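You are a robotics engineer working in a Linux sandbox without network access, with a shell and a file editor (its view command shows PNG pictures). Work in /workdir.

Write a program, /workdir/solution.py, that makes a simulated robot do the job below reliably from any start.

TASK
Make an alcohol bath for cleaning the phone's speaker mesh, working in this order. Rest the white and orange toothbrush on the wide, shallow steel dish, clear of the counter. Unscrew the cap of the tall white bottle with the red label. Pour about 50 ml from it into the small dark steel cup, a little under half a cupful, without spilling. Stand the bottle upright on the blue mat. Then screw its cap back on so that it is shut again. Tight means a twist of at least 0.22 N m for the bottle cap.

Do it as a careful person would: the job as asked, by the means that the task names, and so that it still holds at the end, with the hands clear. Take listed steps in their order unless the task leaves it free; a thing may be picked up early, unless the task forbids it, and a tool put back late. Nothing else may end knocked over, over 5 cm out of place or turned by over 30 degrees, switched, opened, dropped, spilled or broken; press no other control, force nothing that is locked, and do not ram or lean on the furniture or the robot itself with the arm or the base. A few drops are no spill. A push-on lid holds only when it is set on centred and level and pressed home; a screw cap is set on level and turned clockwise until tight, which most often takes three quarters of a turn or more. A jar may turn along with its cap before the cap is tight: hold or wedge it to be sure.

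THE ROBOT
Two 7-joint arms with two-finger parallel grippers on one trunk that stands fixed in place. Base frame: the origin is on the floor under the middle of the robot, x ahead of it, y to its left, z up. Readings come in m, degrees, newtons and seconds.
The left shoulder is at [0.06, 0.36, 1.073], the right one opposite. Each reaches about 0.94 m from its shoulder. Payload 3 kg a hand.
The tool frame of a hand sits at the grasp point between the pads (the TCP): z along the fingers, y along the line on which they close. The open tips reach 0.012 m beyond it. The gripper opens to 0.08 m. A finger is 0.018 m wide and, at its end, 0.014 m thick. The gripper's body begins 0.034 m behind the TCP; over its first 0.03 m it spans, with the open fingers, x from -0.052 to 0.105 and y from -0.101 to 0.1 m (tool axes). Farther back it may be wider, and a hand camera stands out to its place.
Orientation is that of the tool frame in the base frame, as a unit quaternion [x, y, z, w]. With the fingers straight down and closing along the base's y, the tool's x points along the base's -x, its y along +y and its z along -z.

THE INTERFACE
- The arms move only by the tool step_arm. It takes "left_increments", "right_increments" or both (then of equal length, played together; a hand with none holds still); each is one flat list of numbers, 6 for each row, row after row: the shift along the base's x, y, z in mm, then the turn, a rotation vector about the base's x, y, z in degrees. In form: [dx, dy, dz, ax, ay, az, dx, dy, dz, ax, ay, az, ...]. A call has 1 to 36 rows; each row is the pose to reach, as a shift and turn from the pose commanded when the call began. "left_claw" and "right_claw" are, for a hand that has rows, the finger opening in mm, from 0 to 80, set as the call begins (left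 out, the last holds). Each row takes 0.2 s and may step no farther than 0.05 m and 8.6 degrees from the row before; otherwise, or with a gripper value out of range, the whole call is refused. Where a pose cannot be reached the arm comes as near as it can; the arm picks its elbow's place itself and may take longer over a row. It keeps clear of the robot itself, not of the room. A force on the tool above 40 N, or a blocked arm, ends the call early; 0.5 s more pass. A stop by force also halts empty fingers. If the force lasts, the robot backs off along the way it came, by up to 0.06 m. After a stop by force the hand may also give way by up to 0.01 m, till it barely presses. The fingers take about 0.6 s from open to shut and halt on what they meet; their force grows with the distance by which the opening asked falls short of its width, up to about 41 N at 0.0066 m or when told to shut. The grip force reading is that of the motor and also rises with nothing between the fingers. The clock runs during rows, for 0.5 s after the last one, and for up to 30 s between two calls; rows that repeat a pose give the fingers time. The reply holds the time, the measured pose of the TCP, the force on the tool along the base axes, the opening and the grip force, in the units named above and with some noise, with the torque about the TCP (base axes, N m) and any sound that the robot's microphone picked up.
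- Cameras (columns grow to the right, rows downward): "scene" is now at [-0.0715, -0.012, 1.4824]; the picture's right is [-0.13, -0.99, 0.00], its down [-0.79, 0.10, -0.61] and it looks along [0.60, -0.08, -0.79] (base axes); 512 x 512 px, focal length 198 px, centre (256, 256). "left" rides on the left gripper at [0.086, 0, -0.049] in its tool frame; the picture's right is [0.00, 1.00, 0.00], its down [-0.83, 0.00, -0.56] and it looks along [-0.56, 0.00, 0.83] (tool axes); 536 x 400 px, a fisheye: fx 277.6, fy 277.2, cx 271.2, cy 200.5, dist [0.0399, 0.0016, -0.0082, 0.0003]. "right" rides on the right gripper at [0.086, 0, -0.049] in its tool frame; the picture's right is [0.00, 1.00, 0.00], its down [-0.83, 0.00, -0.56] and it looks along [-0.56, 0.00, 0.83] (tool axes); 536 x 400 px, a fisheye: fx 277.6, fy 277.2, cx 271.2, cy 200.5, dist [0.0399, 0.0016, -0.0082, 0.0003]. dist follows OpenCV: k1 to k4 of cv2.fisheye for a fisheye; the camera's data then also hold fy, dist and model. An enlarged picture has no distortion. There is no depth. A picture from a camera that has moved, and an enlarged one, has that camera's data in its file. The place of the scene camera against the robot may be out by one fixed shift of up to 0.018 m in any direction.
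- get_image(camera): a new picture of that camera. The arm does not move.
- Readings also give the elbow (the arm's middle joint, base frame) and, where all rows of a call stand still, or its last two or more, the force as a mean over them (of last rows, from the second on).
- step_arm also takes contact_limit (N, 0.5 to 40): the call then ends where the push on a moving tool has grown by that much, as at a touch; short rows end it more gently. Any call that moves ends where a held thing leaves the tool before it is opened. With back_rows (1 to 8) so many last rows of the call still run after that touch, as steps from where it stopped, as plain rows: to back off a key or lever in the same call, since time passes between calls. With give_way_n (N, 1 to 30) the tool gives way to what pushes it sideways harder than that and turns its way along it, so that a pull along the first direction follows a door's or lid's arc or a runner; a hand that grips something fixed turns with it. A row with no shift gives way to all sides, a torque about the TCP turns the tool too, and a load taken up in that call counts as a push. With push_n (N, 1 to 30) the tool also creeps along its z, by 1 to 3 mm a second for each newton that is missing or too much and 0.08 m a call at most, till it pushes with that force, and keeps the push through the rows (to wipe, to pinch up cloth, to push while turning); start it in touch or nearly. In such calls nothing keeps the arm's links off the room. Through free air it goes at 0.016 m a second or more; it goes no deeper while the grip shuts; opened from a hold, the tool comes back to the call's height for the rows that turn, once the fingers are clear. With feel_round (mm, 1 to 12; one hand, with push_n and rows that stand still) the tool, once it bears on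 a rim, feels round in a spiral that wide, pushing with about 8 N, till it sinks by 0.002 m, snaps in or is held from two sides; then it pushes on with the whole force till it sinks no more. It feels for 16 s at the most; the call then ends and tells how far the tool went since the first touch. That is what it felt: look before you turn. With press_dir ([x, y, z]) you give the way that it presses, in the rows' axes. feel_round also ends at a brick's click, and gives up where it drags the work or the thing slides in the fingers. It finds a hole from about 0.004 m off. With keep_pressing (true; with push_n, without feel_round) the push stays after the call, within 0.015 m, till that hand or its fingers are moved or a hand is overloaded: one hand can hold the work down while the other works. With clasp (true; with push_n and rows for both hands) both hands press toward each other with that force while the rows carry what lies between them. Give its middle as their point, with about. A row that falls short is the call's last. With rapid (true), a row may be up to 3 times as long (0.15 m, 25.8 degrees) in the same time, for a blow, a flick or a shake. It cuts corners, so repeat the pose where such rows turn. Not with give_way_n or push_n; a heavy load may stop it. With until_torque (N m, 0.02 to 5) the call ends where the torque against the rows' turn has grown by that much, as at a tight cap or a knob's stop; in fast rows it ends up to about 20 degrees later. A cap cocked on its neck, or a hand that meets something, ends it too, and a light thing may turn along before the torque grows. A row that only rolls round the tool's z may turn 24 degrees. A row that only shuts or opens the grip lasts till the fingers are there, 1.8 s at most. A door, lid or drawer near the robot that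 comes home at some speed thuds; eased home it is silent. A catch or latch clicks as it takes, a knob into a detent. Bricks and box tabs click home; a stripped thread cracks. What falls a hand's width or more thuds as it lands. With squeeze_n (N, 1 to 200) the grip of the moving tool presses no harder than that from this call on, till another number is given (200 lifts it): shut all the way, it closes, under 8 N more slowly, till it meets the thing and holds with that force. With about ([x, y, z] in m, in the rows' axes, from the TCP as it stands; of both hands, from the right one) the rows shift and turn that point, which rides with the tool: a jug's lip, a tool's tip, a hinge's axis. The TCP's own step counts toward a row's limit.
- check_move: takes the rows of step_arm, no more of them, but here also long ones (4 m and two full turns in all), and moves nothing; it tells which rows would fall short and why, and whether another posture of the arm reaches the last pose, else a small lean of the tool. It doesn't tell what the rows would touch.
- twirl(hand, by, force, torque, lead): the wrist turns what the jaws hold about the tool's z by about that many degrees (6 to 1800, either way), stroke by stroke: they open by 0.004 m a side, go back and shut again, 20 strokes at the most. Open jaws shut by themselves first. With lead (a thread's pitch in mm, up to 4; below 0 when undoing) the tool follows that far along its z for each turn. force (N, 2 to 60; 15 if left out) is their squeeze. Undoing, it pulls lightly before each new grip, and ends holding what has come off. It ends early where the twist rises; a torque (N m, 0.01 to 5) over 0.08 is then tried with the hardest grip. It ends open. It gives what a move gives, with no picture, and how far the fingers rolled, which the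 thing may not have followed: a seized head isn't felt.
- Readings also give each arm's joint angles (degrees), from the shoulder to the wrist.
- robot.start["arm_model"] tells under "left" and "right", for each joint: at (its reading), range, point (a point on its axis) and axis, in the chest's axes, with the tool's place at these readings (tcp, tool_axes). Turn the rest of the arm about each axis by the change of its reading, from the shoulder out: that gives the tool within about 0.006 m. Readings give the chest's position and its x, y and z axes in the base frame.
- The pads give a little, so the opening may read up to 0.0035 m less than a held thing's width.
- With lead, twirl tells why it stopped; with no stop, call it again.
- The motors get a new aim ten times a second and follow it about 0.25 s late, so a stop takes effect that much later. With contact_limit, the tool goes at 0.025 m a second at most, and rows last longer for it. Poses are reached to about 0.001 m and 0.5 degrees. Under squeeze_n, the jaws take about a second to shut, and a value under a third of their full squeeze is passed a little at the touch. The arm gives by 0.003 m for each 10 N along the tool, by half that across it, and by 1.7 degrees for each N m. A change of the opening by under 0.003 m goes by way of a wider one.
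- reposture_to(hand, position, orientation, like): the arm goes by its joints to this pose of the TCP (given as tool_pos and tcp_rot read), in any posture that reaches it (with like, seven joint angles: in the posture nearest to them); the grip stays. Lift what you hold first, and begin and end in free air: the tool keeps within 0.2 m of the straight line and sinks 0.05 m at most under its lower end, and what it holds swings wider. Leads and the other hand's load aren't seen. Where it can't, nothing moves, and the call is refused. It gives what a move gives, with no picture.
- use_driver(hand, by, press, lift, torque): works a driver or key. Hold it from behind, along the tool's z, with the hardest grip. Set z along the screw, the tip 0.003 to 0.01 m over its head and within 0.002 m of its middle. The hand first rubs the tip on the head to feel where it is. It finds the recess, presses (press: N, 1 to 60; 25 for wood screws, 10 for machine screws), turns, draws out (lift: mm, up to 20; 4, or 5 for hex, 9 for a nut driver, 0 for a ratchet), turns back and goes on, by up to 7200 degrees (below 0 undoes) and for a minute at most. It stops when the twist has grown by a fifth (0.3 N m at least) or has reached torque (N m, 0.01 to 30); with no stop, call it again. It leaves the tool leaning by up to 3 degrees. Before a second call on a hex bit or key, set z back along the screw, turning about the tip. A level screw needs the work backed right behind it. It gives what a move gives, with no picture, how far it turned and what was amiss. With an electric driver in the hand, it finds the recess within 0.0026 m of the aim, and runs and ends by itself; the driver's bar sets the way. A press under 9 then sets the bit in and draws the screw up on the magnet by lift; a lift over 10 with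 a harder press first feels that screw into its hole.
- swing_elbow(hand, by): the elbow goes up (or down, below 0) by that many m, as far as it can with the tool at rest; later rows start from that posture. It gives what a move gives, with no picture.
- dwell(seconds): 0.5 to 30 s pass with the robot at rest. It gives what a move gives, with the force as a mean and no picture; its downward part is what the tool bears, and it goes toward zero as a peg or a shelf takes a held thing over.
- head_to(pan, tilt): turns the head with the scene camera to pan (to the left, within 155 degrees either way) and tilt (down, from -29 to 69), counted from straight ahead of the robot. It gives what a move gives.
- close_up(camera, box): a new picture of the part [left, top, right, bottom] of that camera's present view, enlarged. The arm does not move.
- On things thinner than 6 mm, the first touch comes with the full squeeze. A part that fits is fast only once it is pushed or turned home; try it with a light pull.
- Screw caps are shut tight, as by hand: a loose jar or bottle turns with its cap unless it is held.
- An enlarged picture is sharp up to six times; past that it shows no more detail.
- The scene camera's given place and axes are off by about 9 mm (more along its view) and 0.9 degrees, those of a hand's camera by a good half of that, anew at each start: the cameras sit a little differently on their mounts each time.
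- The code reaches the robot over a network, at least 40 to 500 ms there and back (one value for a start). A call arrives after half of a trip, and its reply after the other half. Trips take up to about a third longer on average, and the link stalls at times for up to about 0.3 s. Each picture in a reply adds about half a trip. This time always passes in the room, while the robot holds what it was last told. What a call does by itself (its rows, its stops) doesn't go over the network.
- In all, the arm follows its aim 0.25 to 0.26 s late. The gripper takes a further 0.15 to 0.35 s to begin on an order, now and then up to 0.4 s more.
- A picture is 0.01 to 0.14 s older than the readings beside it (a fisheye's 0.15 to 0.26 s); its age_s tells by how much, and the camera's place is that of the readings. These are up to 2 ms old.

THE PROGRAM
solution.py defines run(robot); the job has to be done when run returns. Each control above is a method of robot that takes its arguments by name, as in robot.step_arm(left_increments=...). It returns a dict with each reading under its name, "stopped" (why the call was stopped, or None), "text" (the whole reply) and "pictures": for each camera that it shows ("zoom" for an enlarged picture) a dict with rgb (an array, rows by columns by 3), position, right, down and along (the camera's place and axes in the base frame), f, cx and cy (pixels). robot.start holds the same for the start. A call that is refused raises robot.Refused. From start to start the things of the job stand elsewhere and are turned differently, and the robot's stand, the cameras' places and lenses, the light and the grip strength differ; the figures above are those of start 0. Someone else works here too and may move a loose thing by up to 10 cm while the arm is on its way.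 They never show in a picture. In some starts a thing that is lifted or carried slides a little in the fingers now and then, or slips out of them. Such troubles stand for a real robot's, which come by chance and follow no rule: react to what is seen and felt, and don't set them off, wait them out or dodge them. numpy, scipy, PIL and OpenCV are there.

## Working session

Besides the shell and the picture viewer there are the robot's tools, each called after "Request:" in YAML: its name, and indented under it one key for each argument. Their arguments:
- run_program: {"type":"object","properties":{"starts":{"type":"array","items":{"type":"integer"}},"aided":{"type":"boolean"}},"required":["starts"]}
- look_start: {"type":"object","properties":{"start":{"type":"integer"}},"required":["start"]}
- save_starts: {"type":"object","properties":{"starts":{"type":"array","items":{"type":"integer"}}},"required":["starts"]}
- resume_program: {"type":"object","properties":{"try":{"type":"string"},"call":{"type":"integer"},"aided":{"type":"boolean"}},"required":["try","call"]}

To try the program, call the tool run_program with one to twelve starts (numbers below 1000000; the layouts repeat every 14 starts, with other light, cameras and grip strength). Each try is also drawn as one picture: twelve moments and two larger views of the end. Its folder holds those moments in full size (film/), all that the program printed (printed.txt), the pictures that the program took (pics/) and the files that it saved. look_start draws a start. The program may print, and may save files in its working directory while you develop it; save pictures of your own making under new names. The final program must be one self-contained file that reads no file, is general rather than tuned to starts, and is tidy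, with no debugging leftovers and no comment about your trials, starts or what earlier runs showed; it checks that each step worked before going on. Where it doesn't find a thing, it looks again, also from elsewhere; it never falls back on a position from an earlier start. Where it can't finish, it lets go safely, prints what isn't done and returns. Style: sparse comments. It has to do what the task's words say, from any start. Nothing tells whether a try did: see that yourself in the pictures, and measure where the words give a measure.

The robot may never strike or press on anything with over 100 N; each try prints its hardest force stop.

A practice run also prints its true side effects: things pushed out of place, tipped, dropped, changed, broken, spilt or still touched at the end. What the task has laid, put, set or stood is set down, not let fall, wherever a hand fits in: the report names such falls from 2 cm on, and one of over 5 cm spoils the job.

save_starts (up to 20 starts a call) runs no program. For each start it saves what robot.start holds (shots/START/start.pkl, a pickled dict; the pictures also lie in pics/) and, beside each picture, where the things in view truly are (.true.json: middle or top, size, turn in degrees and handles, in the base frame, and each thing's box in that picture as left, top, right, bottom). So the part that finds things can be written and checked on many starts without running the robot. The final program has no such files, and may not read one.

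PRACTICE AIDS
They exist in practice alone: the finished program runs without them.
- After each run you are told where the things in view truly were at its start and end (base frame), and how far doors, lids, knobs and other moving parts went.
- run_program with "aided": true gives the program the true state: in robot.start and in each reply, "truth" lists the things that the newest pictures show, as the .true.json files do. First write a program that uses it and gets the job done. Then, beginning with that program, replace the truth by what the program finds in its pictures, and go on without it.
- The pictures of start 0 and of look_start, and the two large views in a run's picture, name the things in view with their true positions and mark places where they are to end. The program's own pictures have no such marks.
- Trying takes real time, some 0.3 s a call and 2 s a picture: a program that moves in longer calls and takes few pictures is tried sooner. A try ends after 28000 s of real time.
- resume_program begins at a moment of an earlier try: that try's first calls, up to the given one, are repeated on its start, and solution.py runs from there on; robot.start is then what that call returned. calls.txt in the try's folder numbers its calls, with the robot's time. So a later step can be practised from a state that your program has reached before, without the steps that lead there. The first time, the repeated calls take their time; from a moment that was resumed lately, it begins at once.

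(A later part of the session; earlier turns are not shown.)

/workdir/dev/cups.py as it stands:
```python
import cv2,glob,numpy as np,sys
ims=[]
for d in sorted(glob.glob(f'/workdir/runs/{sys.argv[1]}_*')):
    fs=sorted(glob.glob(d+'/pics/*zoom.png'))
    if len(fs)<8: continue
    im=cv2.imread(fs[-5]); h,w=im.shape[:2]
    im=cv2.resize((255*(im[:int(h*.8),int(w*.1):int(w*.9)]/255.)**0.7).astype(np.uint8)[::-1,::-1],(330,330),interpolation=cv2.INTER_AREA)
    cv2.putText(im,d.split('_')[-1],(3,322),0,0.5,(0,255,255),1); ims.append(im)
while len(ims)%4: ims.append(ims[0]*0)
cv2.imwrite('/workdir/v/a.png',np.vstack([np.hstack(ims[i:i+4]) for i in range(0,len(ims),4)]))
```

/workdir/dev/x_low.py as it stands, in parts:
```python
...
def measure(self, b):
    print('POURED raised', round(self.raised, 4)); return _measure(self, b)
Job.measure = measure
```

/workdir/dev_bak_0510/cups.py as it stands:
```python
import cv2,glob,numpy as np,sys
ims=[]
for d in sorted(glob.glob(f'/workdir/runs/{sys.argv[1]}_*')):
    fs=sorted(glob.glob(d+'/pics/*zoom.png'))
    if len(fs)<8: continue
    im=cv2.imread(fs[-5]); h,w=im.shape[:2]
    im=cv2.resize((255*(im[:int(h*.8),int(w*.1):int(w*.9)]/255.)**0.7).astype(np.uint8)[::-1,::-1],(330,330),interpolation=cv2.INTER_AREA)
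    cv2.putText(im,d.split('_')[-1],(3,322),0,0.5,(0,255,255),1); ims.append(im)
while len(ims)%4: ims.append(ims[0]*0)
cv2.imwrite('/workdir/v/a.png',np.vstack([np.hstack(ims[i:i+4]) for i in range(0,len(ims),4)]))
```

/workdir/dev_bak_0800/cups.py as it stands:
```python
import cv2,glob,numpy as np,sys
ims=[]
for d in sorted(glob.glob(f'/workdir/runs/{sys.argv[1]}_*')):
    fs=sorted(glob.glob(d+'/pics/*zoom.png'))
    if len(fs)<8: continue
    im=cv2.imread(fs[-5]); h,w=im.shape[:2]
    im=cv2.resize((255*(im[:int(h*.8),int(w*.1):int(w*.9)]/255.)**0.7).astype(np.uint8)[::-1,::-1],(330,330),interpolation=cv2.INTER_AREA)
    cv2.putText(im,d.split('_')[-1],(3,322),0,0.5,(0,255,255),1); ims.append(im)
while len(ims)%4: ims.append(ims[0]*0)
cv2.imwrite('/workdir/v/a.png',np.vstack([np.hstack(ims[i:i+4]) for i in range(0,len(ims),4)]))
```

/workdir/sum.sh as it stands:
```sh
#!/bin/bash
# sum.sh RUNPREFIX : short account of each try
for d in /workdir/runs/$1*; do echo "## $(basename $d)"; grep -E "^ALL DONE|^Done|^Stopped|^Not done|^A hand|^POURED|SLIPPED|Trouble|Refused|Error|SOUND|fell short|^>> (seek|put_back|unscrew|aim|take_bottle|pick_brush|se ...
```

Request:
run_program:
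  starts: [406,410,416,421,422,423,425,426,427,428,431,432]
  aided: true

```text
start 406: the program ran to its end; ended at 830 s after 282 calls; force stops 0; side effects: none; picture: runs/035_start406/film.png
truly, at the start (base frame, m): toothbrush middle [0.556, 0.033, 0.809], turned -113.0 degrees; steel parts dish middle [0.85, 0.11, 0.821], turned -90.0 degrees; alcohol bottle middle [0.545, -0.196, 0.893], turned -27.0 degrees; steel rinse cup middle [0.573, -0.346, 0.826], turned -151.0 degrees; silicone repair mat middle [0.628, 0.137, 0.802], turned -90.0 degrees; bottle cap middle [0.545, -0.196, 0.98], turned -27.0 degrees; pry pick middle [0.621, 0.243, 0.802], turned -80.0 degrees; sim tray middle [0.721, 0.136, 0.803], turned -100.0 degrees; pink screwdriver middle [0.748, 0.068, 0.806], turned 83.0 degrees; pink swivel cap middle [0.755, 0.123, 0.808], turned to -0.0 degrees (shut 0.0, open 360.0); phone back cover middle [0.73, 0.223, 0.808], turned 94.0 degrees; main board middle [0.6, -0.53, 0.801], turned -78.0 degrees
truly, at the end (base frame, m): toothbrush middle [0.889, 0.095, 0.839], turned 165.0 degrees; steel parts dish middle [0.85, 0.11, 0.821], turned -90.0 degrees; alcohol bottle middle [0.627, 0.137, 0.895], turned -2.0 degrees; steel rinse cup middle [0.573, -0.346, 0.826], turned -151.0 degrees; silicone repair mat middle [0.628, 0.137, 0.802], turned -90.0 degrees; bottle cap middle [0.627, 0.137, 0.982], turned 155.0 degrees; sim tray middle [0.721, 0.136, 0.803], turned -100.0 degrees; sim card middle [0.721, 0.137, 0.803], turned -101.0 degrees; pink screwdriver middle [0.748, 0.068, 0.806], turned 83.0 degrees; pink swivel cap middle [0.755, 0.123, 0.808], turned to -0.0 degrees (shut 0.0, open 360.0); pry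 pick middle [0.621, 0.243, 0.802], turned -80.0 degrees; glue tube middle [0.758, -0.049, 0.809], turned -165.0 degrees; tape roll middle [0.808, 0.004, 0.816], turned -31.0 degrees; phone back cover middle [0.73, 0.223, 0.808], turned 94.0 degrees; microfibre cloth middle [0.688, -0.124, 0.805]; opened phone middle [0.569, 0.39, 0.81], turned -80.0 degrees
truly, parts that move: pink swivel cap turns from 0 (shut) to 360 (open) degrees: -0 at the start, -0 to -0 on the way, -0 at the end
================================================================================================================================================================================================================================================================================================================================================================================================================================================================================================================================================================================================================================================================================================================================================================================================================================================================================================================================================================================================================================================================================================================================================================================================================================================================================================================================================================================================================================================================================================================================================================================================================================================================================================================================================================================================================================================================================================================================================================================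===================================================================================================================================================================================================================================================================================================================================================================================================================================================================================================================================================================================================================

start 410: the program ran to its end; ended at 721 s after 274 calls; force stops 0; side effects: none; picture: runs/035_start410/film.png
truly, at the start (base frame, m): toothbrush middle [0.506, 0.033, 0.809], turned -113.0 degrees; steel parts dish middle [0.8, 0.11, 0.821], turned -90.0 degrees; alcohol bottle middle [0.535, -0.125, 0.893], turned 84.0 degrees; steel rinse cup middle [0.517, -0.384, 0.826], turned -152.0 degrees; silicone repair mat middle [0.578, 0.137, 0.802], turned -90.0 degrees; bottle cap middle [0.535, -0.125, 0.98], turned 84.0 degrees; black wrapper middle [0.637, -0.199, 0.8]; red lead middle [0.676, -0.298, 0.805]; speaker mesh middle [0.517, -0.384, 0.805], turned -152.0 degrees; battery pack middle [0.726, -0.326, 0.815], turned -37.0 degrees; camera module middle [0.675, -0.149, 0.806], turned -115.0 degrees; microfibre cloth middle [0.637, -0.124, 0.805]; short lead middle [0.732, -0.283, 0.803]; old battery middle [0.69, -0.132, 0.802], turned -124.0 degrees; teal phone middle [0.756, -0.214, 0.806], turned -89.0 degrees; pry pick middle [0.571, 0.243, 0.802], turned -80.0 degrees
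truly, at the end (base frame, m): toothbrush middle [0.839, 0.094, 0.839], turned 164.0 degrees; steel parts dish middle [0.8, 0.11, 0.821], turned -90.0 degrees; alcohol bottle middle [0.575, 0.134, 0.895], turned 99.0 degrees; steel rinse cup middle [0.517, -0.384, 0.826], turned -152.0 degrees; silicone repair mat middle [0.578, 0.137, 0.802], turned -90.0 degrees; bottle cap middle [0.575, 0.134, 0.982], turned -100.0 degrees; sim tray middle [0.671, 0.136, 0.803], turned -100.0 degrees; pink screwdriver middle [0.698, 0.068, 0.806], turned 83.0 degrees; sim card middle [0.671, 0.137, 0.803], turned -101.0 degrees; pink swivel cap middle [0.705, 0.123, 0.808], turned to -0.0 degrees (shut 0.0, open 360.0); glue tube middle [0.708, -0.049, 0.809], turned -165.0 degrees; pry pick middle [0.571, 0.243, 0.802], turned -80.0 degrees; tape roll middle [0.758, 0.004, 0.816], turned -31.0 degrees; phone back cover middle [0.68, 0.223, 0.808], turned 94.0 degrees; microfibre cloth middle [0.638, -0.124, 0.805]; old battery middle [0.69, -0.132, 0.802], turned -124.0 degrees
truly, parts that move: pink swivel cap turns from 0 (shut) to 360 (open) degrees: -0 at the start, -0 to -0 on the way, -0 at the end
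================================================================================================================================================================================================================================================================================================================================================================================================================================================================================================================================================================================================================================================================================================================================================================================================================================================================================================================================================================================================================================================================================================================================================================================================================================================================================================================================================================================================================================================================================================================================================================================================================================================================================================================================================================================================================================================================================================================================================================================================================================================================================================================================================================================================================================================================================================================================================================================================================================================================================================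===================================================================================================

start 416: the program ran to its end; ended at 680 s after 272 calls; force stops 0; side effects: none; picture: runs/035_start416/film.png
truly, at the start (base frame, m): toothbrush middle [0.556, 0.033, 0.809], turned -113.0 degrees; steel parts dish middle [0.85, 0.11, 0.821], turned -90.0 degrees; alcohol bottle middle [0.597, -0.227, 0.893], turned 112.0 degrees; steel rinse cup middle [0.538, -0.451, 0.826], turned 113.0 degrees; silicone repair mat middle [0.628, 0.137, 0.802], turned -90.0 degrees; bottle cap middle [0.597, -0.227, 0.98], turned 112.0 degrees; red lead middle [0.726, -0.298, 0.805]; sim tray middle [0.721, 0.136, 0.803], turned -100.0 degrees; pink screwdriver middle [0.748, 0.068, 0.806], turned 83.0 degrees; pink swivel cap middle [0.755, 0.123, 0.808], turned to -0.0 degrees (shut 0.0, open 360.0); main board middle [0.6, -0.53, 0.801], turned -78.0 degrees; black wrapper middle [0.687, -0.199, 0.8]; pry pick middle [0.621, 0.243, 0.802], turned -80.0 degrees; battery pack middle [0.776, -0.326, 0.815], turned -37.0 degrees
truly, at the end (base frame, m): toothbrush middle [0.889, 0.095, 0.839], turned 166.0 degrees; steel parts dish middle [0.85, 0.11, 0.821], turned -90.0 degrees; alcohol bottle middle [0.63, 0.138, 0.895], turned 142.0 degrees; steel rinse cup middle [0.538, -0.451, 0.826], turned 113.0 degrees; silicone repair mat middle [0.628, 0.137, 0.802], turned -90.0 degrees; bottle cap middle [0.63, 0.138, 0.982], turned -60.0 degrees; sim tray middle [0.721, 0.136, 0.803], turned -100.0 degrees; sim card middle [0.721, 0.137, 0.803], turned -101.0 degrees; pink screwdriver middle [0.748, 0.068, 0.806], turned 83.0 degrees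; pink swivel cap middle [0.755, 0.123, 0.808], turned to 0.0 degrees (shut 0.0, open 360.0); pry pick middle [0.621, 0.243, 0.802], turned -80.0 degrees; glue tube middle [0.758, -0.049, 0.809], turned -165.0 degrees; tape roll middle [0.808, 0.004, 0.816], turned -31.0 degrees; phone back cover middle [0.73, 0.223, 0.808], turned 94.0 degrees; microfibre cloth middle [0.688, -0.124, 0.805]; opened phone middle [0.569, 0.39, 0.81], turned -80.0 degrees
truly, parts that move: pink swivel cap turns from 0 (shut) to 360 (open) degrees: -0 at the start, -0 to -0 on the way, 0 at the end
================================================================================================================================================================================================================================================================================================================================================================================================================================================================================================================================================================================================================================================================================================================================================================================================================================================================================================================================================================================================================================================================================================================================================================================================================================================================================================================================================================================================================================================================================================================================================================================================================================================================================================================================================================================================================================================================================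===================================================================================================================================================================================================================================================================================================================================================================================================================================================================================================================================================================================================================================================================================================================

start 421: the program ran to its end; ended at 711 s after 274 calls; force stops 0; side effects: none; picture: runs/035_start421/film.png
truly, at the start (base frame, m): toothbrush middle [0.506, 0.033, 0.809], turned -113.0 degrees; steel parts dish middle [0.8, 0.11, 0.821], turned -90.0 degrees; alcohol bottle middle [0.487, -0.173, 0.893], turned -174.0 degrees; steel rinse cup middle [0.53, -0.338, 0.826], turned 124.0 degrees; silicone repair mat middle [0.578, 0.137, 0.802], turned -90.0 degrees; bottle cap middle [0.487, -0.173, 0.98], turned -174.0 degrees; speaker mesh middle [0.53, -0.338, 0.805], turned 124.0 degrees; red lead middle [0.676, -0.298, 0.805]; black wrapper middle [0.637, -0.199, 0.8]; battery pack middle [0.726, -0.326, 0.815], turned -37.0 degrees; short lead middle [0.732, -0.283, 0.803]; main board middle [0.55, -0.53, 0.801], turned -78.0 degrees; camera module middle [0.675, -0.149, 0.806], turned -115.0 degrees; microfibre cloth middle [0.638, -0.124, 0.805]; teal phone middle [0.756, -0.214, 0.806], turned -89.0 degrees; old battery middle [0.69, -0.132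, 0.802], turned -124.0 degrees
truly, at the end (base frame, m): toothbrush middle [0.833, 0.099, 0.837], turned 165.0 degrees; steel parts dish middle [0.8, 0.11, 0.821], turned -90.0 degrees; alcohol bottle middle [0.576, 0.137, 0.895], turned -157.0 degrees; steel rinse cup middle [0.528, -0.335, 0.826], turned 123.0 degrees; silicone repair mat middle [0.578, 0.137, 0.802], turned -90.0 degrees; bottle cap middle [0.576, 0.137, 0.982], turned 159.0 degrees; sim tray middle [0.671, 0.136, 0.803], turned -99.0 degrees; sim card middle [0.671, 0.137, 0.803], turned -101.0 degrees; pink screwdriver middle [0.698, 0.068, 0.806], turned 83.0 degrees; pink swivel cap middle [0.705, 0.123, 0.808], turned to 0.0 degrees (shut 0.0, open 360.0); pry pick middle [0.571, 0.243, 0.802], turned -80.0 degrees; glue tube middle [0.708, -0.049, 0.809], turned -165.0 degrees; tape roll middle [0.758, 0.004, 0.816], turned -31.0 degrees; phone back cover middle [0.68, 0.223, 0.808], turned 94.0 degrees; microfibre cloth middle [0.638, -0.124, 0.805]; opened phone middle [0.519, 0.39, 0.81], turned -80.0 degrees
truly, parts that move: pink swivel cap turns from 0 (shut) to 360 (open) degrees: -0 at the start, -0 to -0 on the way, 0 at the end
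================================================================================================================================================================================================================================================================================================================================================================================================================================================================================================================================================================================================================================================================================================================================================================================================================================================================================================================================================================================================================================================================================================================================================================================================================================================================================================================================================================================================================================================================================================================================================================================================================================================================================================================================================================================================================================================================================================================================================================================================================================================================================================================================================================================================================================================================================================================================================================================================================================================================================================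===================================================================================================

start 422: the program ran to its end; ended at 759 s after 292 calls; force stops 0; side effects: none; picture: runs/035_start422/film.png
truly, at the start (base frame, m): toothbrush middle [0.506, 0.033, 0.809], turned -113.0 degrees; steel parts dish middle [0.8, 0.11, 0.821], turned -90.0 degrees; alcohol bottle middle [0.519, -0.372, 0.893], turned 136.0 degrees; steel rinse cup middle [0.679, -0.454, 0.826], turned -33.0 degrees; silicone repair mat middle [0.578, 0.137, 0.802], turned -90.0 degrees; bottle cap middle [0.519, -0.372, 0.98], turned 136.0 degrees; sim tray middle [0.671, 0.136, 0.803], turned -100.0 degrees; pink screwdriver middle [0.698, 0.068, 0.806], turned 83.0 degrees; pry pick middle [0.571, 0.243, 0.802], turned -80.0 degrees; pink swivel cap middle [0.705, 0.123, 0.808], turned to -0.0 degrees (shut 0.0, open 360.0); phone back cover middle [0.68, 0.223, 0.808], turned 94.0 degrees; glue tube middle [0.708, -0.049, 0.809], turned -165.0 degrees; tape roll middle [0.758, 0.004, 0.816], turned -31.0 degrees
truly, at the end (base frame, m): toothbrush middle [0.843, 0.095, 0.84], turned 164.0 degrees; steel parts dish middle [0.8, 0.11, 0.821], turned -90.0 degrees; alcohol bottle middle [0.576, 0.138, 0.895], turned 166.0 degrees; steel rinse cup middle [0.674, -0.448, 0.826], turned -34.0 degrees; silicone repair mat middle [0.578, 0.137, 0.802], turned -90.0 degrees; bottle cap middle [0.576, 0.138, 0.982], turned 143.0 degrees; sim tray middle [0.671, 0.136, 0.803], turned -99.0 degrees; sim card middle [0.671, 0.137, 0.803], turned -101.0 degrees; pink screwdriver middle [0.698, 0.068, 0.806], turned 83.0 degrees; pink swivel cap middle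 [0.705, 0.123, 0.808], turned to 0.0 degrees (shut 0.0, open 360.0); pry pick middle [0.571, 0.243, 0.802], turned -80.0 degrees; glue tube middle [0.708, -0.049, 0.809], turned -165.0 degrees; tape roll middle [0.758, 0.004, 0.816], turned -31.0 degrees; phone back cover middle [0.68, 0.223, 0.808], turned 94.0 degrees; microfibre cloth middle [0.638, -0.124, 0.805]; opened phone middle [0.519, 0.39, 0.81], turned -80.0 degrees
truly, parts that move: pink swivel cap turns from 0 (shut) to 360 (open) degrees: -0 at the start, -0 to -0 on the way, 0 at the end; third left small parts cabinet drawer slides from 0 (shut) to 125 (open) mm: 0 at the start, 0 to 0 on the way, 0 at the end; second left small parts cabinet drawer slides from 0 (shut) to 125 (open) mm: 0 at the start, 0 to 0 on the way, 0 at the end
===========================================================================================================================================================================================================================================================================================================================================================================================================================================================================================================================================================================================================================================================================================================================================================================================================================================================================================================================================================================================================================================================================================================================================================================================================================================================================================================================================================================================================================================================================================================================================================================================================================================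========================================================================================================================================================================================================================================================================================================================================================================================================================================================================================================================================================================================================================================================================================================================================================================================================================================================================================================================================================

start 423: the program ran to its end; ended at 672 s after 264 calls; force stops 0; side effects: none; picture: runs/035_start423/film.png
truly, at the start (base frame, m): toothbrush middle [0.556, -0.017, 0.809], turned -113.0 degrees; steel parts dish middle [0.85, 0.06, 0.821], turned -90.0 degrees; alcohol bottle middle [0.621, -0.279, 0.893], turned 34.0 degrees; steel rinse cup middle [0.684, -0.479, 0.826], turned 179.0 degrees; silicone repair mat middle [0.628, 0.087, 0.802], turned -90.0 degrees; bottle cap middle [0.621, -0.279, 0.98], turned 34.0 degrees; pry pick middle [0.621, 0.193, 0.802], turned -80.0 degrees; phone back cover middle [0.73, 0.173, 0.808], turned 94.0 degrees; sim tray middle [0.721, 0.086, 0.803], turned -100.0 degrees; pink swivel cap middle [0.755, 0.073, 0.808], turned to -0.0 degrees (shut 0.0, open 360.0); pink screwdriver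 middle [0.748, 0.018, 0.806], turned 83.0 degrees; black wrapper middle [0.687, -0.249, 0.8]; red lead middle [0.726, -0.348, 0.805]; used display pouch middle [0.668, 0.337, 0.806], turned 169.0 degrees; opened phone middle [0.569, 0.34, 0.811], turned -80.0 degrees; microfibre cloth middle [0.688, -0.174, 0.805]
truly, at the end (base frame, m): toothbrush middle [0.877, 0.047, 0.836], turned 163.0 degrees; steel parts dish middle [0.85, 0.06, 0.821], turned -90.0 degrees; alcohol bottle middle [0.628, 0.089, 0.895], turned 67.0 degrees; steel rinse cup middle [0.684, -0.479, 0.826], turned 179.0 degrees; silicone repair mat middle [0.628, 0.087, 0.802], turned -90.0 degrees; bottle cap middle [0.628, 0.089, 0.982], turned -134.0 degrees; sim tray middle [0.721, 0.086, 0.803], turned -100.0 degrees; sim card middle [0.721, 0.087, 0.803], turned -101.0 degrees; pink screwdriver middle [0.748, 0.018, 0.806], turned 83.0 degrees; pink swivel cap middle [0.755, 0.073, 0.808], turned to -0.0 degrees (shut 0.0, open 360.0); glue tube middle [0.758, -0.099, 0.809], turned -165.0 degrees; pry pick middle [0.621, 0.193, 0.802], turned -80.0 degrees; tape roll middle [0.808, -0.046, 0.816], turned -31.0 degrees; phone back cover middle [0.73, 0.173, 0.808], turned 94.0 degrees; microfibre cloth middle [0.688, -0.174, 0.805]; opened phone middle [0.569, 0.34, 0.81], turned -80.0 degrees
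truly, parts that move: pink swivel cap turns from 0 (shut) to 360 (open) degrees: -0 at the start, -0 to -0 on the way, -0 at the end; green swivel cap turns from 0 (shut) to 360 (open) degrees: 0 at the start, 0 to 0 on the way, 0 at the end
============================================================================================================================================================================================================================================================================================================================================================================================================================================================================================================================================================================================================================================================================================================================================================================================================================================================================================================================================================================================================================================================================================================================================================================================================================================================================================================================================================================================================================================================================================================================================================================================================================================================================================================================================================================================================================================================================================================================================================================================================================================================================================================================================================================================================================================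=======================================================================================================================================================================================================================================================================================================================================================

start 425: the program ran to its end; ended at 635 s after 267 calls; force stops 0; side effects: none; picture: runs/035_start425/film.png
truly, at the start (base frame, m): toothbrush middle [0.456, 0.033, 0.809], turned -113.0 degrees; steel parts dish middle [0.75, 0.11, 0.821], turned -90.0 degrees; alcohol bottle middle [0.467, -0.353, 0.893], turned -1.0 degrees; steel rinse cup middle [0.57, -0.446, 0.826], turned 126.0 degrees; silicone repair mat middle [0.528, 0.137, 0.802], turned -90.0 degrees; bottle cap middle [0.467, -0.353, 0.98], turned -1.0 degrees; main board middle [0.5, -0.53, 0.801], turned -78.0 degrees; pry pick middle [0.521, 0.243, 0.802], turned -80.0 degrees; microfibre cloth middle [0.588, -0.124, 0.805]; sim tray middle [0.621, 0.136, 0.803], turned -100.0 degrees; pliers middle [0.5, -0.658, 0.808], turned -10.0 degrees
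truly, at the end (base frame, m): toothbrush middle [0.776, 0.099, 0.835], turned 163.0 degrees; steel parts dish middle [0.75, 0.11, 0.821], turned -90.0 degrees; alcohol bottle middle [0.526, 0.136, 0.895], turned 24.0 degrees; steel rinse cup middle [0.57, -0.446, 0.826], turned 126.0 degrees; silicone repair mat middle [0.528, 0.137, 0.802], turned -90.0 degrees; bottle cap middle [0.526, 0.136, 0.982], turned 176.0 degrees; sim tray middle [0.621, 0.136, 0.803], turned -100.0 degrees; pink screwdriver middle [0.648, 0.068, 0.806], turned 83.0 degrees; sim card middle [0.621, 0.137, 0.803], turned -101.0 degrees; pink swivel cap middle [0.655, 0.123, 0.808], turned to -0.0 degrees (shut 0.0, open 360.0); glue tube middle [0.658, -0.049, 0.809], turned -165.0 degrees; pry pick middle [0.521, 0.243, 0.802], turned -80.0 degrees; tape roll middle [0.708, 0.004, 0.816], turned -31.0 degrees; phone back cover middle [0.63, 0.223, 0.808], turned 94.0 degrees; microfibre cloth middle [0.588, -0.124, 0.805]; old battery middle [0.64, -0.132, 0.802], turned -124.0 degrees
truly, parts that move: pink swivel cap turns from 0 (shut) to 360 (open) degrees: -0 at the start, -0 to -0 on the way, -0 at the end
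================================================================================================================================================================================================================================================================================================================================================================================================================================================================================================================================================================================================================================================================================================================================================================================================================================================================================================================================================================================================================================================================================================================================================================================================================================================================================================================================================================================================================================================================================================================================================================================================================================================================================================================================================================================================================================================================================================================================================================================================================================================================================================================================================================================================================================================================================================================================================================================================================================================================================================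===================================================================================================

start 426: the program ran to its end; ended at 633 s after 260 calls; force stops 0; side effects: none; picture: runs/035_start426/film.png
truly, at the start (base frame, m): toothbrush middle [0.506, -0.017, 0.809], turned -113.0 degrees; steel parts dish middle [0.8, 0.06, 0.821], turned -90.0 degrees; alcohol bottle middle [0.553, -0.226, 0.893], turned 9.0 degrees; steel rinse cup middle [0.56, -0.355, 0.826], turned -60.0 degrees; silicone repair mat middle [0.578, 0.087, 0.802], turned -90.0 degrees; bottle cap middle [0.553, -0.226, 0.98], turned 9.0 degrees; black wrapper middle [0.637, -0.249, 0.8]; red lead middle [0.676, -0.348, 0.805]; pry pick middle [0.571, 0.193, 0.802], turned -80.0 degrees; microfibre cloth middle [0.637, -0.174, 0.805]; sim tray middle [0.671, 0.086, 0.803], turned -100.0 degrees; camera module middle [0.675, -0.199, 0.806], turned -115.0 degrees; battery pack middle [0.726, -0.376, 0.815], turned -37.0 degrees
truly, at the end (base frame, m): toothbrush middle [0.837, 0.046, 0.838], turned 161.0 degrees; steel parts dish middle [0.8, 0.06, 0.821], turned -90.0 degrees; alcohol bottle middle [0.576, 0.085, 0.895], turned 41.0 degrees; steel rinse cup middle [0.56, -0.355, 0.826], turned -60.0 degrees; silicone repair mat middle [0.578, 0.087, 0.802], turned -90.0 degrees; bottle cap middle [0.576, 0.085, 0.982], turned -1.0 degrees; sim tray middle [0.671, 0.086, 0.803], turned -100.0 degrees; sim card middle [0.671, 0.087, 0.803], turned -101.0 degrees; pink screwdriver middle [0.698, 0.018, 0.806], turned 83.0 degrees; pink swivel cap middle [0.705, 0.073, 0.808], turned to 0.0 degrees (shut 0.0, open 360.0); pry pick middle [0.571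, 0.193, 0.802], turned -80.0 degrees; glue tube middle [0.708, -0.099, 0.809], turned -165.0 degrees; tape roll middle [0.758, -0.046, 0.816], turned -31.0 degrees; phone back cover middle [0.68, 0.173, 0.808], turned 94.0 degrees; microfibre cloth middle [0.637, -0.174, 0.805]; opened phone middle [0.519, 0.34, 0.81], turned -80.0 degrees
truly, parts that move: pink swivel cap turns from 0 (shut) to 360 (open) degrees: -0 at the start, -0 to -0 on the way, 0 at the end; green swivel cap turns from 0 (shut) to 360 (open) degrees: 0 at the start, 0 to 0 on the way, 0 at the end
======================================================================================================================================================================================================================================================================================================================================================================================================================================================================================================================================================================================================================================================================================================================================================================================================================================================================================================================================================================================================================================================================================================================================================================================================================================================================================================================================================================================================================================================================================================================================================================================================================================================================================================================================================================================================================================================================================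=============================================================================================================================================================================================================================================================================================================================================================================================================================================================================================================================================================================================================================================================================================================

start 427: the program ran to its end; ended at 701 s after 287 calls; force stops 0; side effects: none; picture: runs/035_start427/film.png
truly, at the start (base frame, m): toothbrush middle [0.506, -0.017, 0.809], turned -113.0 degrees; steel parts dish middle [0.8, 0.06, 0.821], turned -90.0 degrees; alcohol bottle middle [0.501, -0.328, 0.893], turned 71.0 degrees; steel rinse cup middle [0.594, -0.492, 0.826], turned -153.0 degrees; silicone repair mat middle [0.578, 0.087, 0.802], turned -90.0 degrees; bottle cap middle [0.501, -0.328, 0.98], turned 71.0 degrees; red lead middle [0.676, -0.348, 0.805]; battery pack middle [0.726, -0.376, 0.815], turned -37.0 degrees; main board middle [0.55, -0.58, 0.801], turned -78.0 degrees; black wrapper middle [0.637, -0.249, 0.8]; short lead middle [0.732, -0.333, 0.803]; sim tray middle [0.671, 0.086, 0.803], turned -100.0 degrees; pink screwdriver middle [0.698, 0.018, 0.806], turned 83.0 degrees; pink swivel cap middle [0.705, 0.073, 0.808], turned to -0.0 degrees (shut 0.0, open 360.0); camera module middle [0.675, -0.199, 0.806], turned -115.0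 degrees; microfibre cloth middle [0.638, -0.174, 0.805]
truly, at the end (base frame, m): toothbrush middle [0.839, 0.043, 0.839], turned 161.0 degrees; steel parts dish middle [0.8, 0.06, 0.821], turned -90.0 degrees; alcohol bottle middle [0.579, 0.088, 0.895], turned 101.0 degrees; steel rinse cup middle [0.594, -0.492, 0.826], turned -153.0 degrees; silicone repair mat middle [0.578, 0.087, 0.802], turned -90.0 degrees; bottle cap middle [0.579, 0.088, 0.982], turned -39.0 degrees; sim tray middle [0.671, 0.086, 0.803], turned -99.0 degrees; sim card middle [0.671, 0.087, 0.803], turned -101.0 degrees; pink screwdriver middle [0.698, 0.018, 0.806], turned 83.0 degrees; pink swivel cap middle [0.705, 0.073, 0.808], turned to 0.0 degrees (shut 0.0, open 360.0); pry pick middle [0.571, 0.193, 0.802], turned -80.0 degrees; glue tube middle [0.708, -0.099, 0.809], turned -165.0 degrees; tape roll middle [0.758, -0.046, 0.816], turned -31.0 degrees; phone back cover middle [0.68, 0.173, 0.808], turned 94.0 degrees; microfibre cloth middle [0.638, -0.174, 0.805]; opened phone middle [0.519, 0.34, 0.81], turned -80.0 degrees
truly, parts that move: pink swivel cap turns from 0 (shut) to 360 (open) degrees: -0 at the start, -0 to -0 on the way, 0 at the end; red swivel cap turns from 0 (shut) to 360 (open) degrees: 0.1 at the start, 0.1 to 0.1 on the way, 0.1 at the end; green swivel cap turns from 0 (shut) to 360 (open) degrees: 0 at the start, 0 to 0 on the way, 0 at the end
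================================================================================================================================================================================================================================================================================================================================================================================================================================================================================================================================================================================================================================================================================================================================================================================================================================================================================================================================================================================================================================================================================================================================================================================================================================================================================================================================================================================================================================================================================================================================================================================================================================================================================================================================================================================================================================================================================================================================================================================================================================================================================================================================================================================================================================================================================================================================================================================================================================================================================================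===================================================================================================

start 428: the program ran to its end; ended at 636 s after 237 calls; force stops 0; side effects: none; picture: runs/035_start428/film.png
truly, at the start (base frame, m): toothbrush middle [0.506, 0.033, 0.809], turned -113.0 degrees; steel parts dish middle [0.8, 0.11, 0.821], turned -90.0 degrees; alcohol bottle middle [0.516, -0.173, 0.893], turned -114.0 degrees; steel rinse cup middle [0.494, -0.304, 0.826], turned 15.0 degrees; silicone repair mat middle [0.578, 0.137, 0.802], turned -90.0 degrees; bottle cap middle [0.516, -0.173, 0.98], turned -114.0 degrees; speaker mesh middle [0.494, -0.304, 0.805], turned 15.0 degrees; main board middle [0.55, -0.53, 0.801], turned -78.0 degrees; red lead middle [0.676, -0.298, 0.805]; pry pick middle [0.571, 0.243, 0.802], turned -80.0 degrees; battery pack middle [0.726, -0.326, 0.815], turned -37.0 degrees; black wrapper middle [0.637, -0.199, 0.8]; short lead middle [0.732, -0.283, 0.803]; sim tray middle [0.671, 0.136, 0.803], turned -100.0 degrees; phone back cover middle [0.68, 0.223, 0.808], turned 94.0 degrees; pink swivel cap middle [0.705, 0.123, 0.808], turned to -0.0 degrees (shut 0.0, open 360.0)
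truly, at the end (base frame, m): toothbrush middle [0.838, 0.095, 0.839], turned 164.0 degrees; steel parts dish middle [0.8, 0.11, 0.821], turned -90.0 degrees; alcohol bottle middle [0.577, 0.136, 0.895], turned -94.0 degrees; steel rinse cup middle [0.494, -0.304, 0.826], turned 15.0 degrees; silicone repair mat middle [0.578, 0.137, 0.802], turned -90.0 degrees; bottle cap middle [0.577, 0.136, 0.982], turned -121.0 degrees; sim tray middle [0.671, 0.136, 0.803], turned -99.0 degrees; pink screwdriver middle [0.698, 0.068, 0.806], turned 83.0 degrees; sim card middle [0.671, 0.137, 0.803], turned -101.0 degrees; pink swivel cap middle [0.705, 0.123, 0.808], turned to 0.0 degrees (shut 0.0, open 360.0); glue tube middle [0.708, -0.049, 0.809], turned -165.0 degrees; pry pick middle [0.571, 0.243, 0.802], turned -80.0 degrees; tape roll middle [0.758, 0.004, 0.816], turned -31.0 degrees; phone back cover middle [0.68, 0.223, 0.808], turned 94.0 degrees; microfibre cloth middle [0.638, -0.124, 0.805]; old battery middle [0.69, -0.132, 0.802], turned -124.0 degrees
truly, parts that move: pink swivel cap turns from 0 (shut) to 360 (open) degrees: -0 at the start, -0 to -0 on the way, 0 at the end
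================================================================================================================================================================================================================================================================================================================================================================================================================================================================================================================================================================================================================================================================================================================================================================================================================================================================================================================================================================================================================================================================================================================================================================================================================================================================================================================================================================================================================================================================================================================================================================================================================================================================================================================================================================================================================================================================================================================================================================================================================================================================================================================================================================================================================================================================================================================================================================================================================================================================================================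===================================================================================================

start 431: the program ran to its end; ended at 687 s after 286 calls; force stops 0; side effects: none; picture: runs/035_start431/film.png
truly, at the start (base frame, m): toothbrush middle [0.506, -0.017, 0.809], turned -113.0 degrees; steel parts dish middle [0.8, 0.06, 0.821], turned -90.0 degrees; alcohol bottle middle [0.549, -0.292, 0.893], turned -131.0 degrees; steel rinse cup middle [0.655, -0.516, 0.826], turned 70.0 degrees; silicone repair mat middle [0.578, 0.087, 0.802], turned -90.0 degrees; bottle cap middle [0.549, -0.292, 0.98], turned -131.0 degrees; sim tray middle [0.671, 0.086, 0.803], turned -100.0 degrees; pink screwdriver middle [0.698, 0.018, 0.806], turned 83.0 degrees; pink swivel cap middle [0.705, 0.073, 0.808], turned to -0.0 degrees (shut 0.0, open 360.0); pry pick middle [0.571, 0.193, 0.802], turned -80.0 degrees; phone back cover middle [0.68, 0.173, 0.808], turned 94.0 degrees; glue tube middle [0.708, -0.099, 0.809], turned -165.0 degrees; tape roll middle [0.758, -0.046, 0.816], turned -31.0 degrees; microfibre cloth middle [0.638, -0.174, 0.805]; old battery middle [0.69, -0.182, 0.802], turned -124.0 degrees; camera module middle [0.675, -0.199, 0.806], turned -115.0 degrees
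truly, at the end (base frame, m): toothbrush middle [0.831, 0.048, 0.836], turned 161.0 degrees; steel parts dish middle [0.8, 0.06, 0.821], turned -90.0 degrees; alcohol bottle middle [0.58, 0.084, 0.895], turned -100.0 degrees; steel rinse cup middle [0.655, -0.516, 0.826], turned 70.0 degrees; silicone repair mat middle [0.578, 0.087, 0.802], turned -90.0 degrees; bottle cap middle [0.58, 0.084, 0.982], turned -120.0 degrees; sim tray middle [0.671, 0.086, 0.803], turned -99.0 degrees; sim card middle [0.671, 0.087, 0.803], turned -101.0 degrees; pink screwdriver middle [0.698, 0.018, 0.806], turned 83.0 degrees; pink swivel cap middle [0.705, 0.073, 0.808], turned to -0.0 degrees (shut 0.0, open 360.0); pry pick middle [0.571, 0.193, 0.802], turned -80.0 degrees; glue tube middle [0.708, -0.099, 0.809], turned -165.0 degrees; tape roll middle [0.758, -0.046, 0.816], turned -31.0 degrees; phone back cover middle [0.68, 0.173, 0.808], turned 94.0 degrees; microfibre cloth middle [0.638, -0.174, 0.805]; opened phone middle [0.519, 0.34, 0.809], turned -80.0 degrees
truly, parts that move: pink swivel cap turns from 0 (shut) to 360 (open) degrees: -0 at the start, -0 to -0 on the way, -0 at the end; third left small parts cabinet drawer slides from 0 (shut) to 125 (open) mm: 0 at the start, 0 to 0 on the way, 0 at the end; second left small parts cabinet drawer slides from 0 (shut) to 125 (open) mm: 0 at the start, 0 to 0 on the way, 0 at the end
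================================================================================================================================================================================================================================================================================================================================================================================================================================================================================================================================================================================================================================================================================================================================================================================================================================================================================================================================================================================================================================================================================================================================================================================================================================================================================================================================================================================================================================================================================================================================================================================================================================================================================================================================================================================================================================================================================================================================================================================================================================================================================================================================================================================================================================================================================================================================================================================================================================================================================================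===================================================================================================

start 432: the program ran to its end; ended at 827 s after 305 calls; force stops 0; side effects: none; picture: runs/035_start432/film.png
truly, at the start (base frame, m): toothbrush middle [0.506, 0.033, 0.809], turned -113.0 degrees; steel parts dish middle [0.8, 0.11, 0.821], turned -90.0 degrees; alcohol bottle middle [0.517, -0.193, 0.893], turned -111.0 degrees; steel rinse cup middle [0.59, -0.432, 0.826], turned 87.0 degrees; silicone repair mat middle [0.578, 0.137, 0.802], turned -90.0 degrees; bottle cap middle [0.517, -0.193, 0.98], turned -111.0 degrees; pry pick middle [0.571, 0.243, 0.802], turned -80.0 degrees; sim tray middle [0.671, 0.136, 0.803], turned -100.0 degrees; pink swivel cap middle [0.705, 0.123, 0.808], turned to -0.0 degrees (shut 0.0, open 360.0); pink screwdriver middle [0.698, 0.068, 0.806], turned 83.0 degrees; phone back cover middle [0.68, 0.223, 0.808], turned 94.0 degrees; black wrapper middle [0.637, -0.199, 0.8]; red lead middle [0.676, -0.298, 0.805]; tape roll middle [0.758, 0.004, 0.816], turned -31.0 degrees; glue tube middle [0.708, -0.049, 0.809], turned -165.0 degrees; microfibre cloth middle [0.637, -0.125, 0.805]
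truly, at the end (base frame, m): toothbrush middle [0.841, 0.097, 0.839], turned 164.0 degrees; steel parts dish middle [0.8, 0.11, 0.821], turned -90.0 degrees; alcohol bottle middle [0.576, 0.136, 0.895], turned -90.0 degrees; steel rinse cup middle [0.588, -0.429, 0.826], turned 87.0 degrees; silicone repair mat middle [0.578, 0.137, 0.802], turned -90.0 degrees; bottle cap middle [0.576, 0.136, 0.982], turned -112.0 degrees; sim tray middle [0.671, 0.136, 0.803], turned -100.0 degrees; sim card middle [0.671, 0.137, 0.803], turned -101.0 degrees; pink screwdriver middle [0.698, 0.068, 0.806], turned 83.0 degrees; pink swivel cap middle [0.705, 0.123, 0.808], turned to 0.0 degrees (shut 0.0, open 360.0); glue tube middle [0.708, -0.049, 0.809], turned -165.0 degrees; pry pick middle [0.572, 0.243, 0.802], turned -80.0 degrees; tape roll middle [0.758, 0.004, 0.816], turned -31.0 degrees; phone back cover middle [0.68, 0.223, 0.808], turned 94.0 degrees; microfibre cloth middle [0.637, -0.125, 0.805]; opened phone middle [0.519, 0.39, 0.81], turned -80.0 degrees
truly, parts that move: pink swivel cap turns from 0 (shut) to 360 (open) degrees: -0 at the start, -0 to -0 on the way, 0 at the end
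================================================================================================================================================================================================================================================================================================================================================================================================================================================================================================================================================================================================================================================================================================================================================================================================================================================================================================================================================================================================================================================================================================================================================================================================================================================================================================================================================================================================================================================================================================================================================================================================================================================================================================================================================================================================================================================================================================================================================================================================================================================================================================================================================================================================================================================================================================================================================================================================================================================================================================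===================================================================================================
```

```bash
cd /workdir && cp -r dev dev_bak_1330 && W=60 ./sum.sh 035 | sed 's/pick_brush;put_brush;take_bottle;//; s/POURED raised /r/g; s/POURED //g; s/   TRUE steel rinse cup.*/cup moved/' | cut -c1-420; grep LEFTWIDTH runs/035_*/printed.txt | grep -v "LEFTWIDTH 1 "; grep -h "TRUE steel rinse cup" runs/035_*/printed.txt | grep -v "tilt 0"; python3 dev/cups.py 035
```

```text
## 035_start406
unscrew; -271.0 off;aim (81.0000);r0;25.7 7.8 2.38 88.37;r0;45.8 36.4 2.38 89.27;r0;37.7 37.7 2.38 89.78;r0;56.5 43.5 2.38 89.94;seat_cap; sank; 232.0 tight;Done: the cup holds about 56 ml.;
113/114 73/74 
## 035_start410
 SLIPPED the bottle kept sliding in the fingers;put_back;unscrew; -271.0 off;aim (81.0000);r-0.0015;27.5 25.3 2.42 88.06;r-0.0015;43.3 44.8 2.42 88.96;r-0.0015;48.3 50.6 2.42 89.36;seat_cap; sank; 232.0 tight;Done: the cup holds about 48 ml.;
136/136 115/115 74/76 
## 035_start416
unscrew; -271.0 off;aim (81.0000);r0;16.2 15.6 2.44 88.0;r0;29.9 27.3 2.44 88.9;r0;46.4 47.4 2.44 89.7;seat_cap; sank; 232.0 tight;Done: the cup holds about 46 ml.;
114/114 72/74 
## 035_start421
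unscrew; -441.0 off;aim (81.0000);r-0.004;8.6 12.3 2.41 87.29;r-0.004;26.3 31.8 2.41 88.19;r-0.004;43.3 26.6 2.41 89.09;r-0.004;48.9 42.9 2.41 89.49;seat_cap; 232.0 tight;Done: the cup holds about 49 ml.;
114/116 76/76 cup moved
## 035_start422
unscrew; -441.0 off;aim (81.0000);r-0.005;0.0 14.9 2.45 86.71;r-0.003;2.9 -8.4 2.45 87.61;r-0.003;22.1 29.2 2.45 87.61;r-0.003;48.9 44.2 2.45 89.17;seat_cap; sank; 232.0 tight;Done: the cup holds about 49 ml.;
75/75 cup moved
## 035_start423
unscrew; -271.0 off;aim (81.0000);r0;22.1 16.2 2.42 88.03;r0;48.3 44.2 2.42 89.15;seat_cap; 262.0 tight;Done: the cup holds about 48 ml.;
73/74 80/82 
## 035_start425
unscrew; -271.0 off;aim (81.0000);r0;13.3 23.4 2.4 88.1;r0;40.2 23.4 2.4 89.0;r0;48.9 45.5 2.4 89.42;seat_cap; 222.0 tight;Done: the cup holds about 49 ml.;
114/114 72/74 79/81 
## 035_start426
unscrew; -441.0 off;aim (81.0000);r0;25.1 18.2 2.38 88.24;r0;50.2 39.6 2.38 89.28;seat_cap; sank; 262.0 tight;Done: the cup holds about 50 ml.;
115/115 75/75 80/80 
## 035_start427
seek (right,bottle);unscrew; -60.0 | strokes: 3; -260.0 off;aim (81.0000);r0;16.8 7.1 2.42 87.87;r0;49.6 46.1 2.42 89.27;seat_cap; sank; 262.0 tight;Done: the cup holds about 50 ml.;
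73/74 
## 035_start428
unscrew; -441.0 off;aim (81.0000);r0;29.9 23.4 2.39 88.31;r0;29.9 19.5 2.39 89.12;r0;52.7 48.7 2.39 89.92;seat_cap; sank; 262.0 tight;Done: the cup holds about 53 ml.;
113/115 75/75 80/75 75/75 
## 035_start431
unscrew; -441.0 off;aim (81.0000);r0;5.1 0.6 2.4 87.32;r0;15.6 16.2 2.4 88.22;r0;44.0 38.3 2.4 89.86;r0;54.0 48.1 2.4 89.86;seat_cap; sank; 262.0 tight;Done: the cup holds about 54 ml.;
75/76 
## 035_start432
unscrew; -441.0 off;aim (81.0000);r-0.003;0.0 5.8 2.45 86.15;r-0.003;12.7 7.1 2.45 87.77;r-0.003;44.0 46.1 2.45 88.84;r-0.003;48.9 46.1 2.45 89.24;seat_cap; sank; 261.0 tight;Done: the cup holds about 49 ml.;
74/75 cup moved
```

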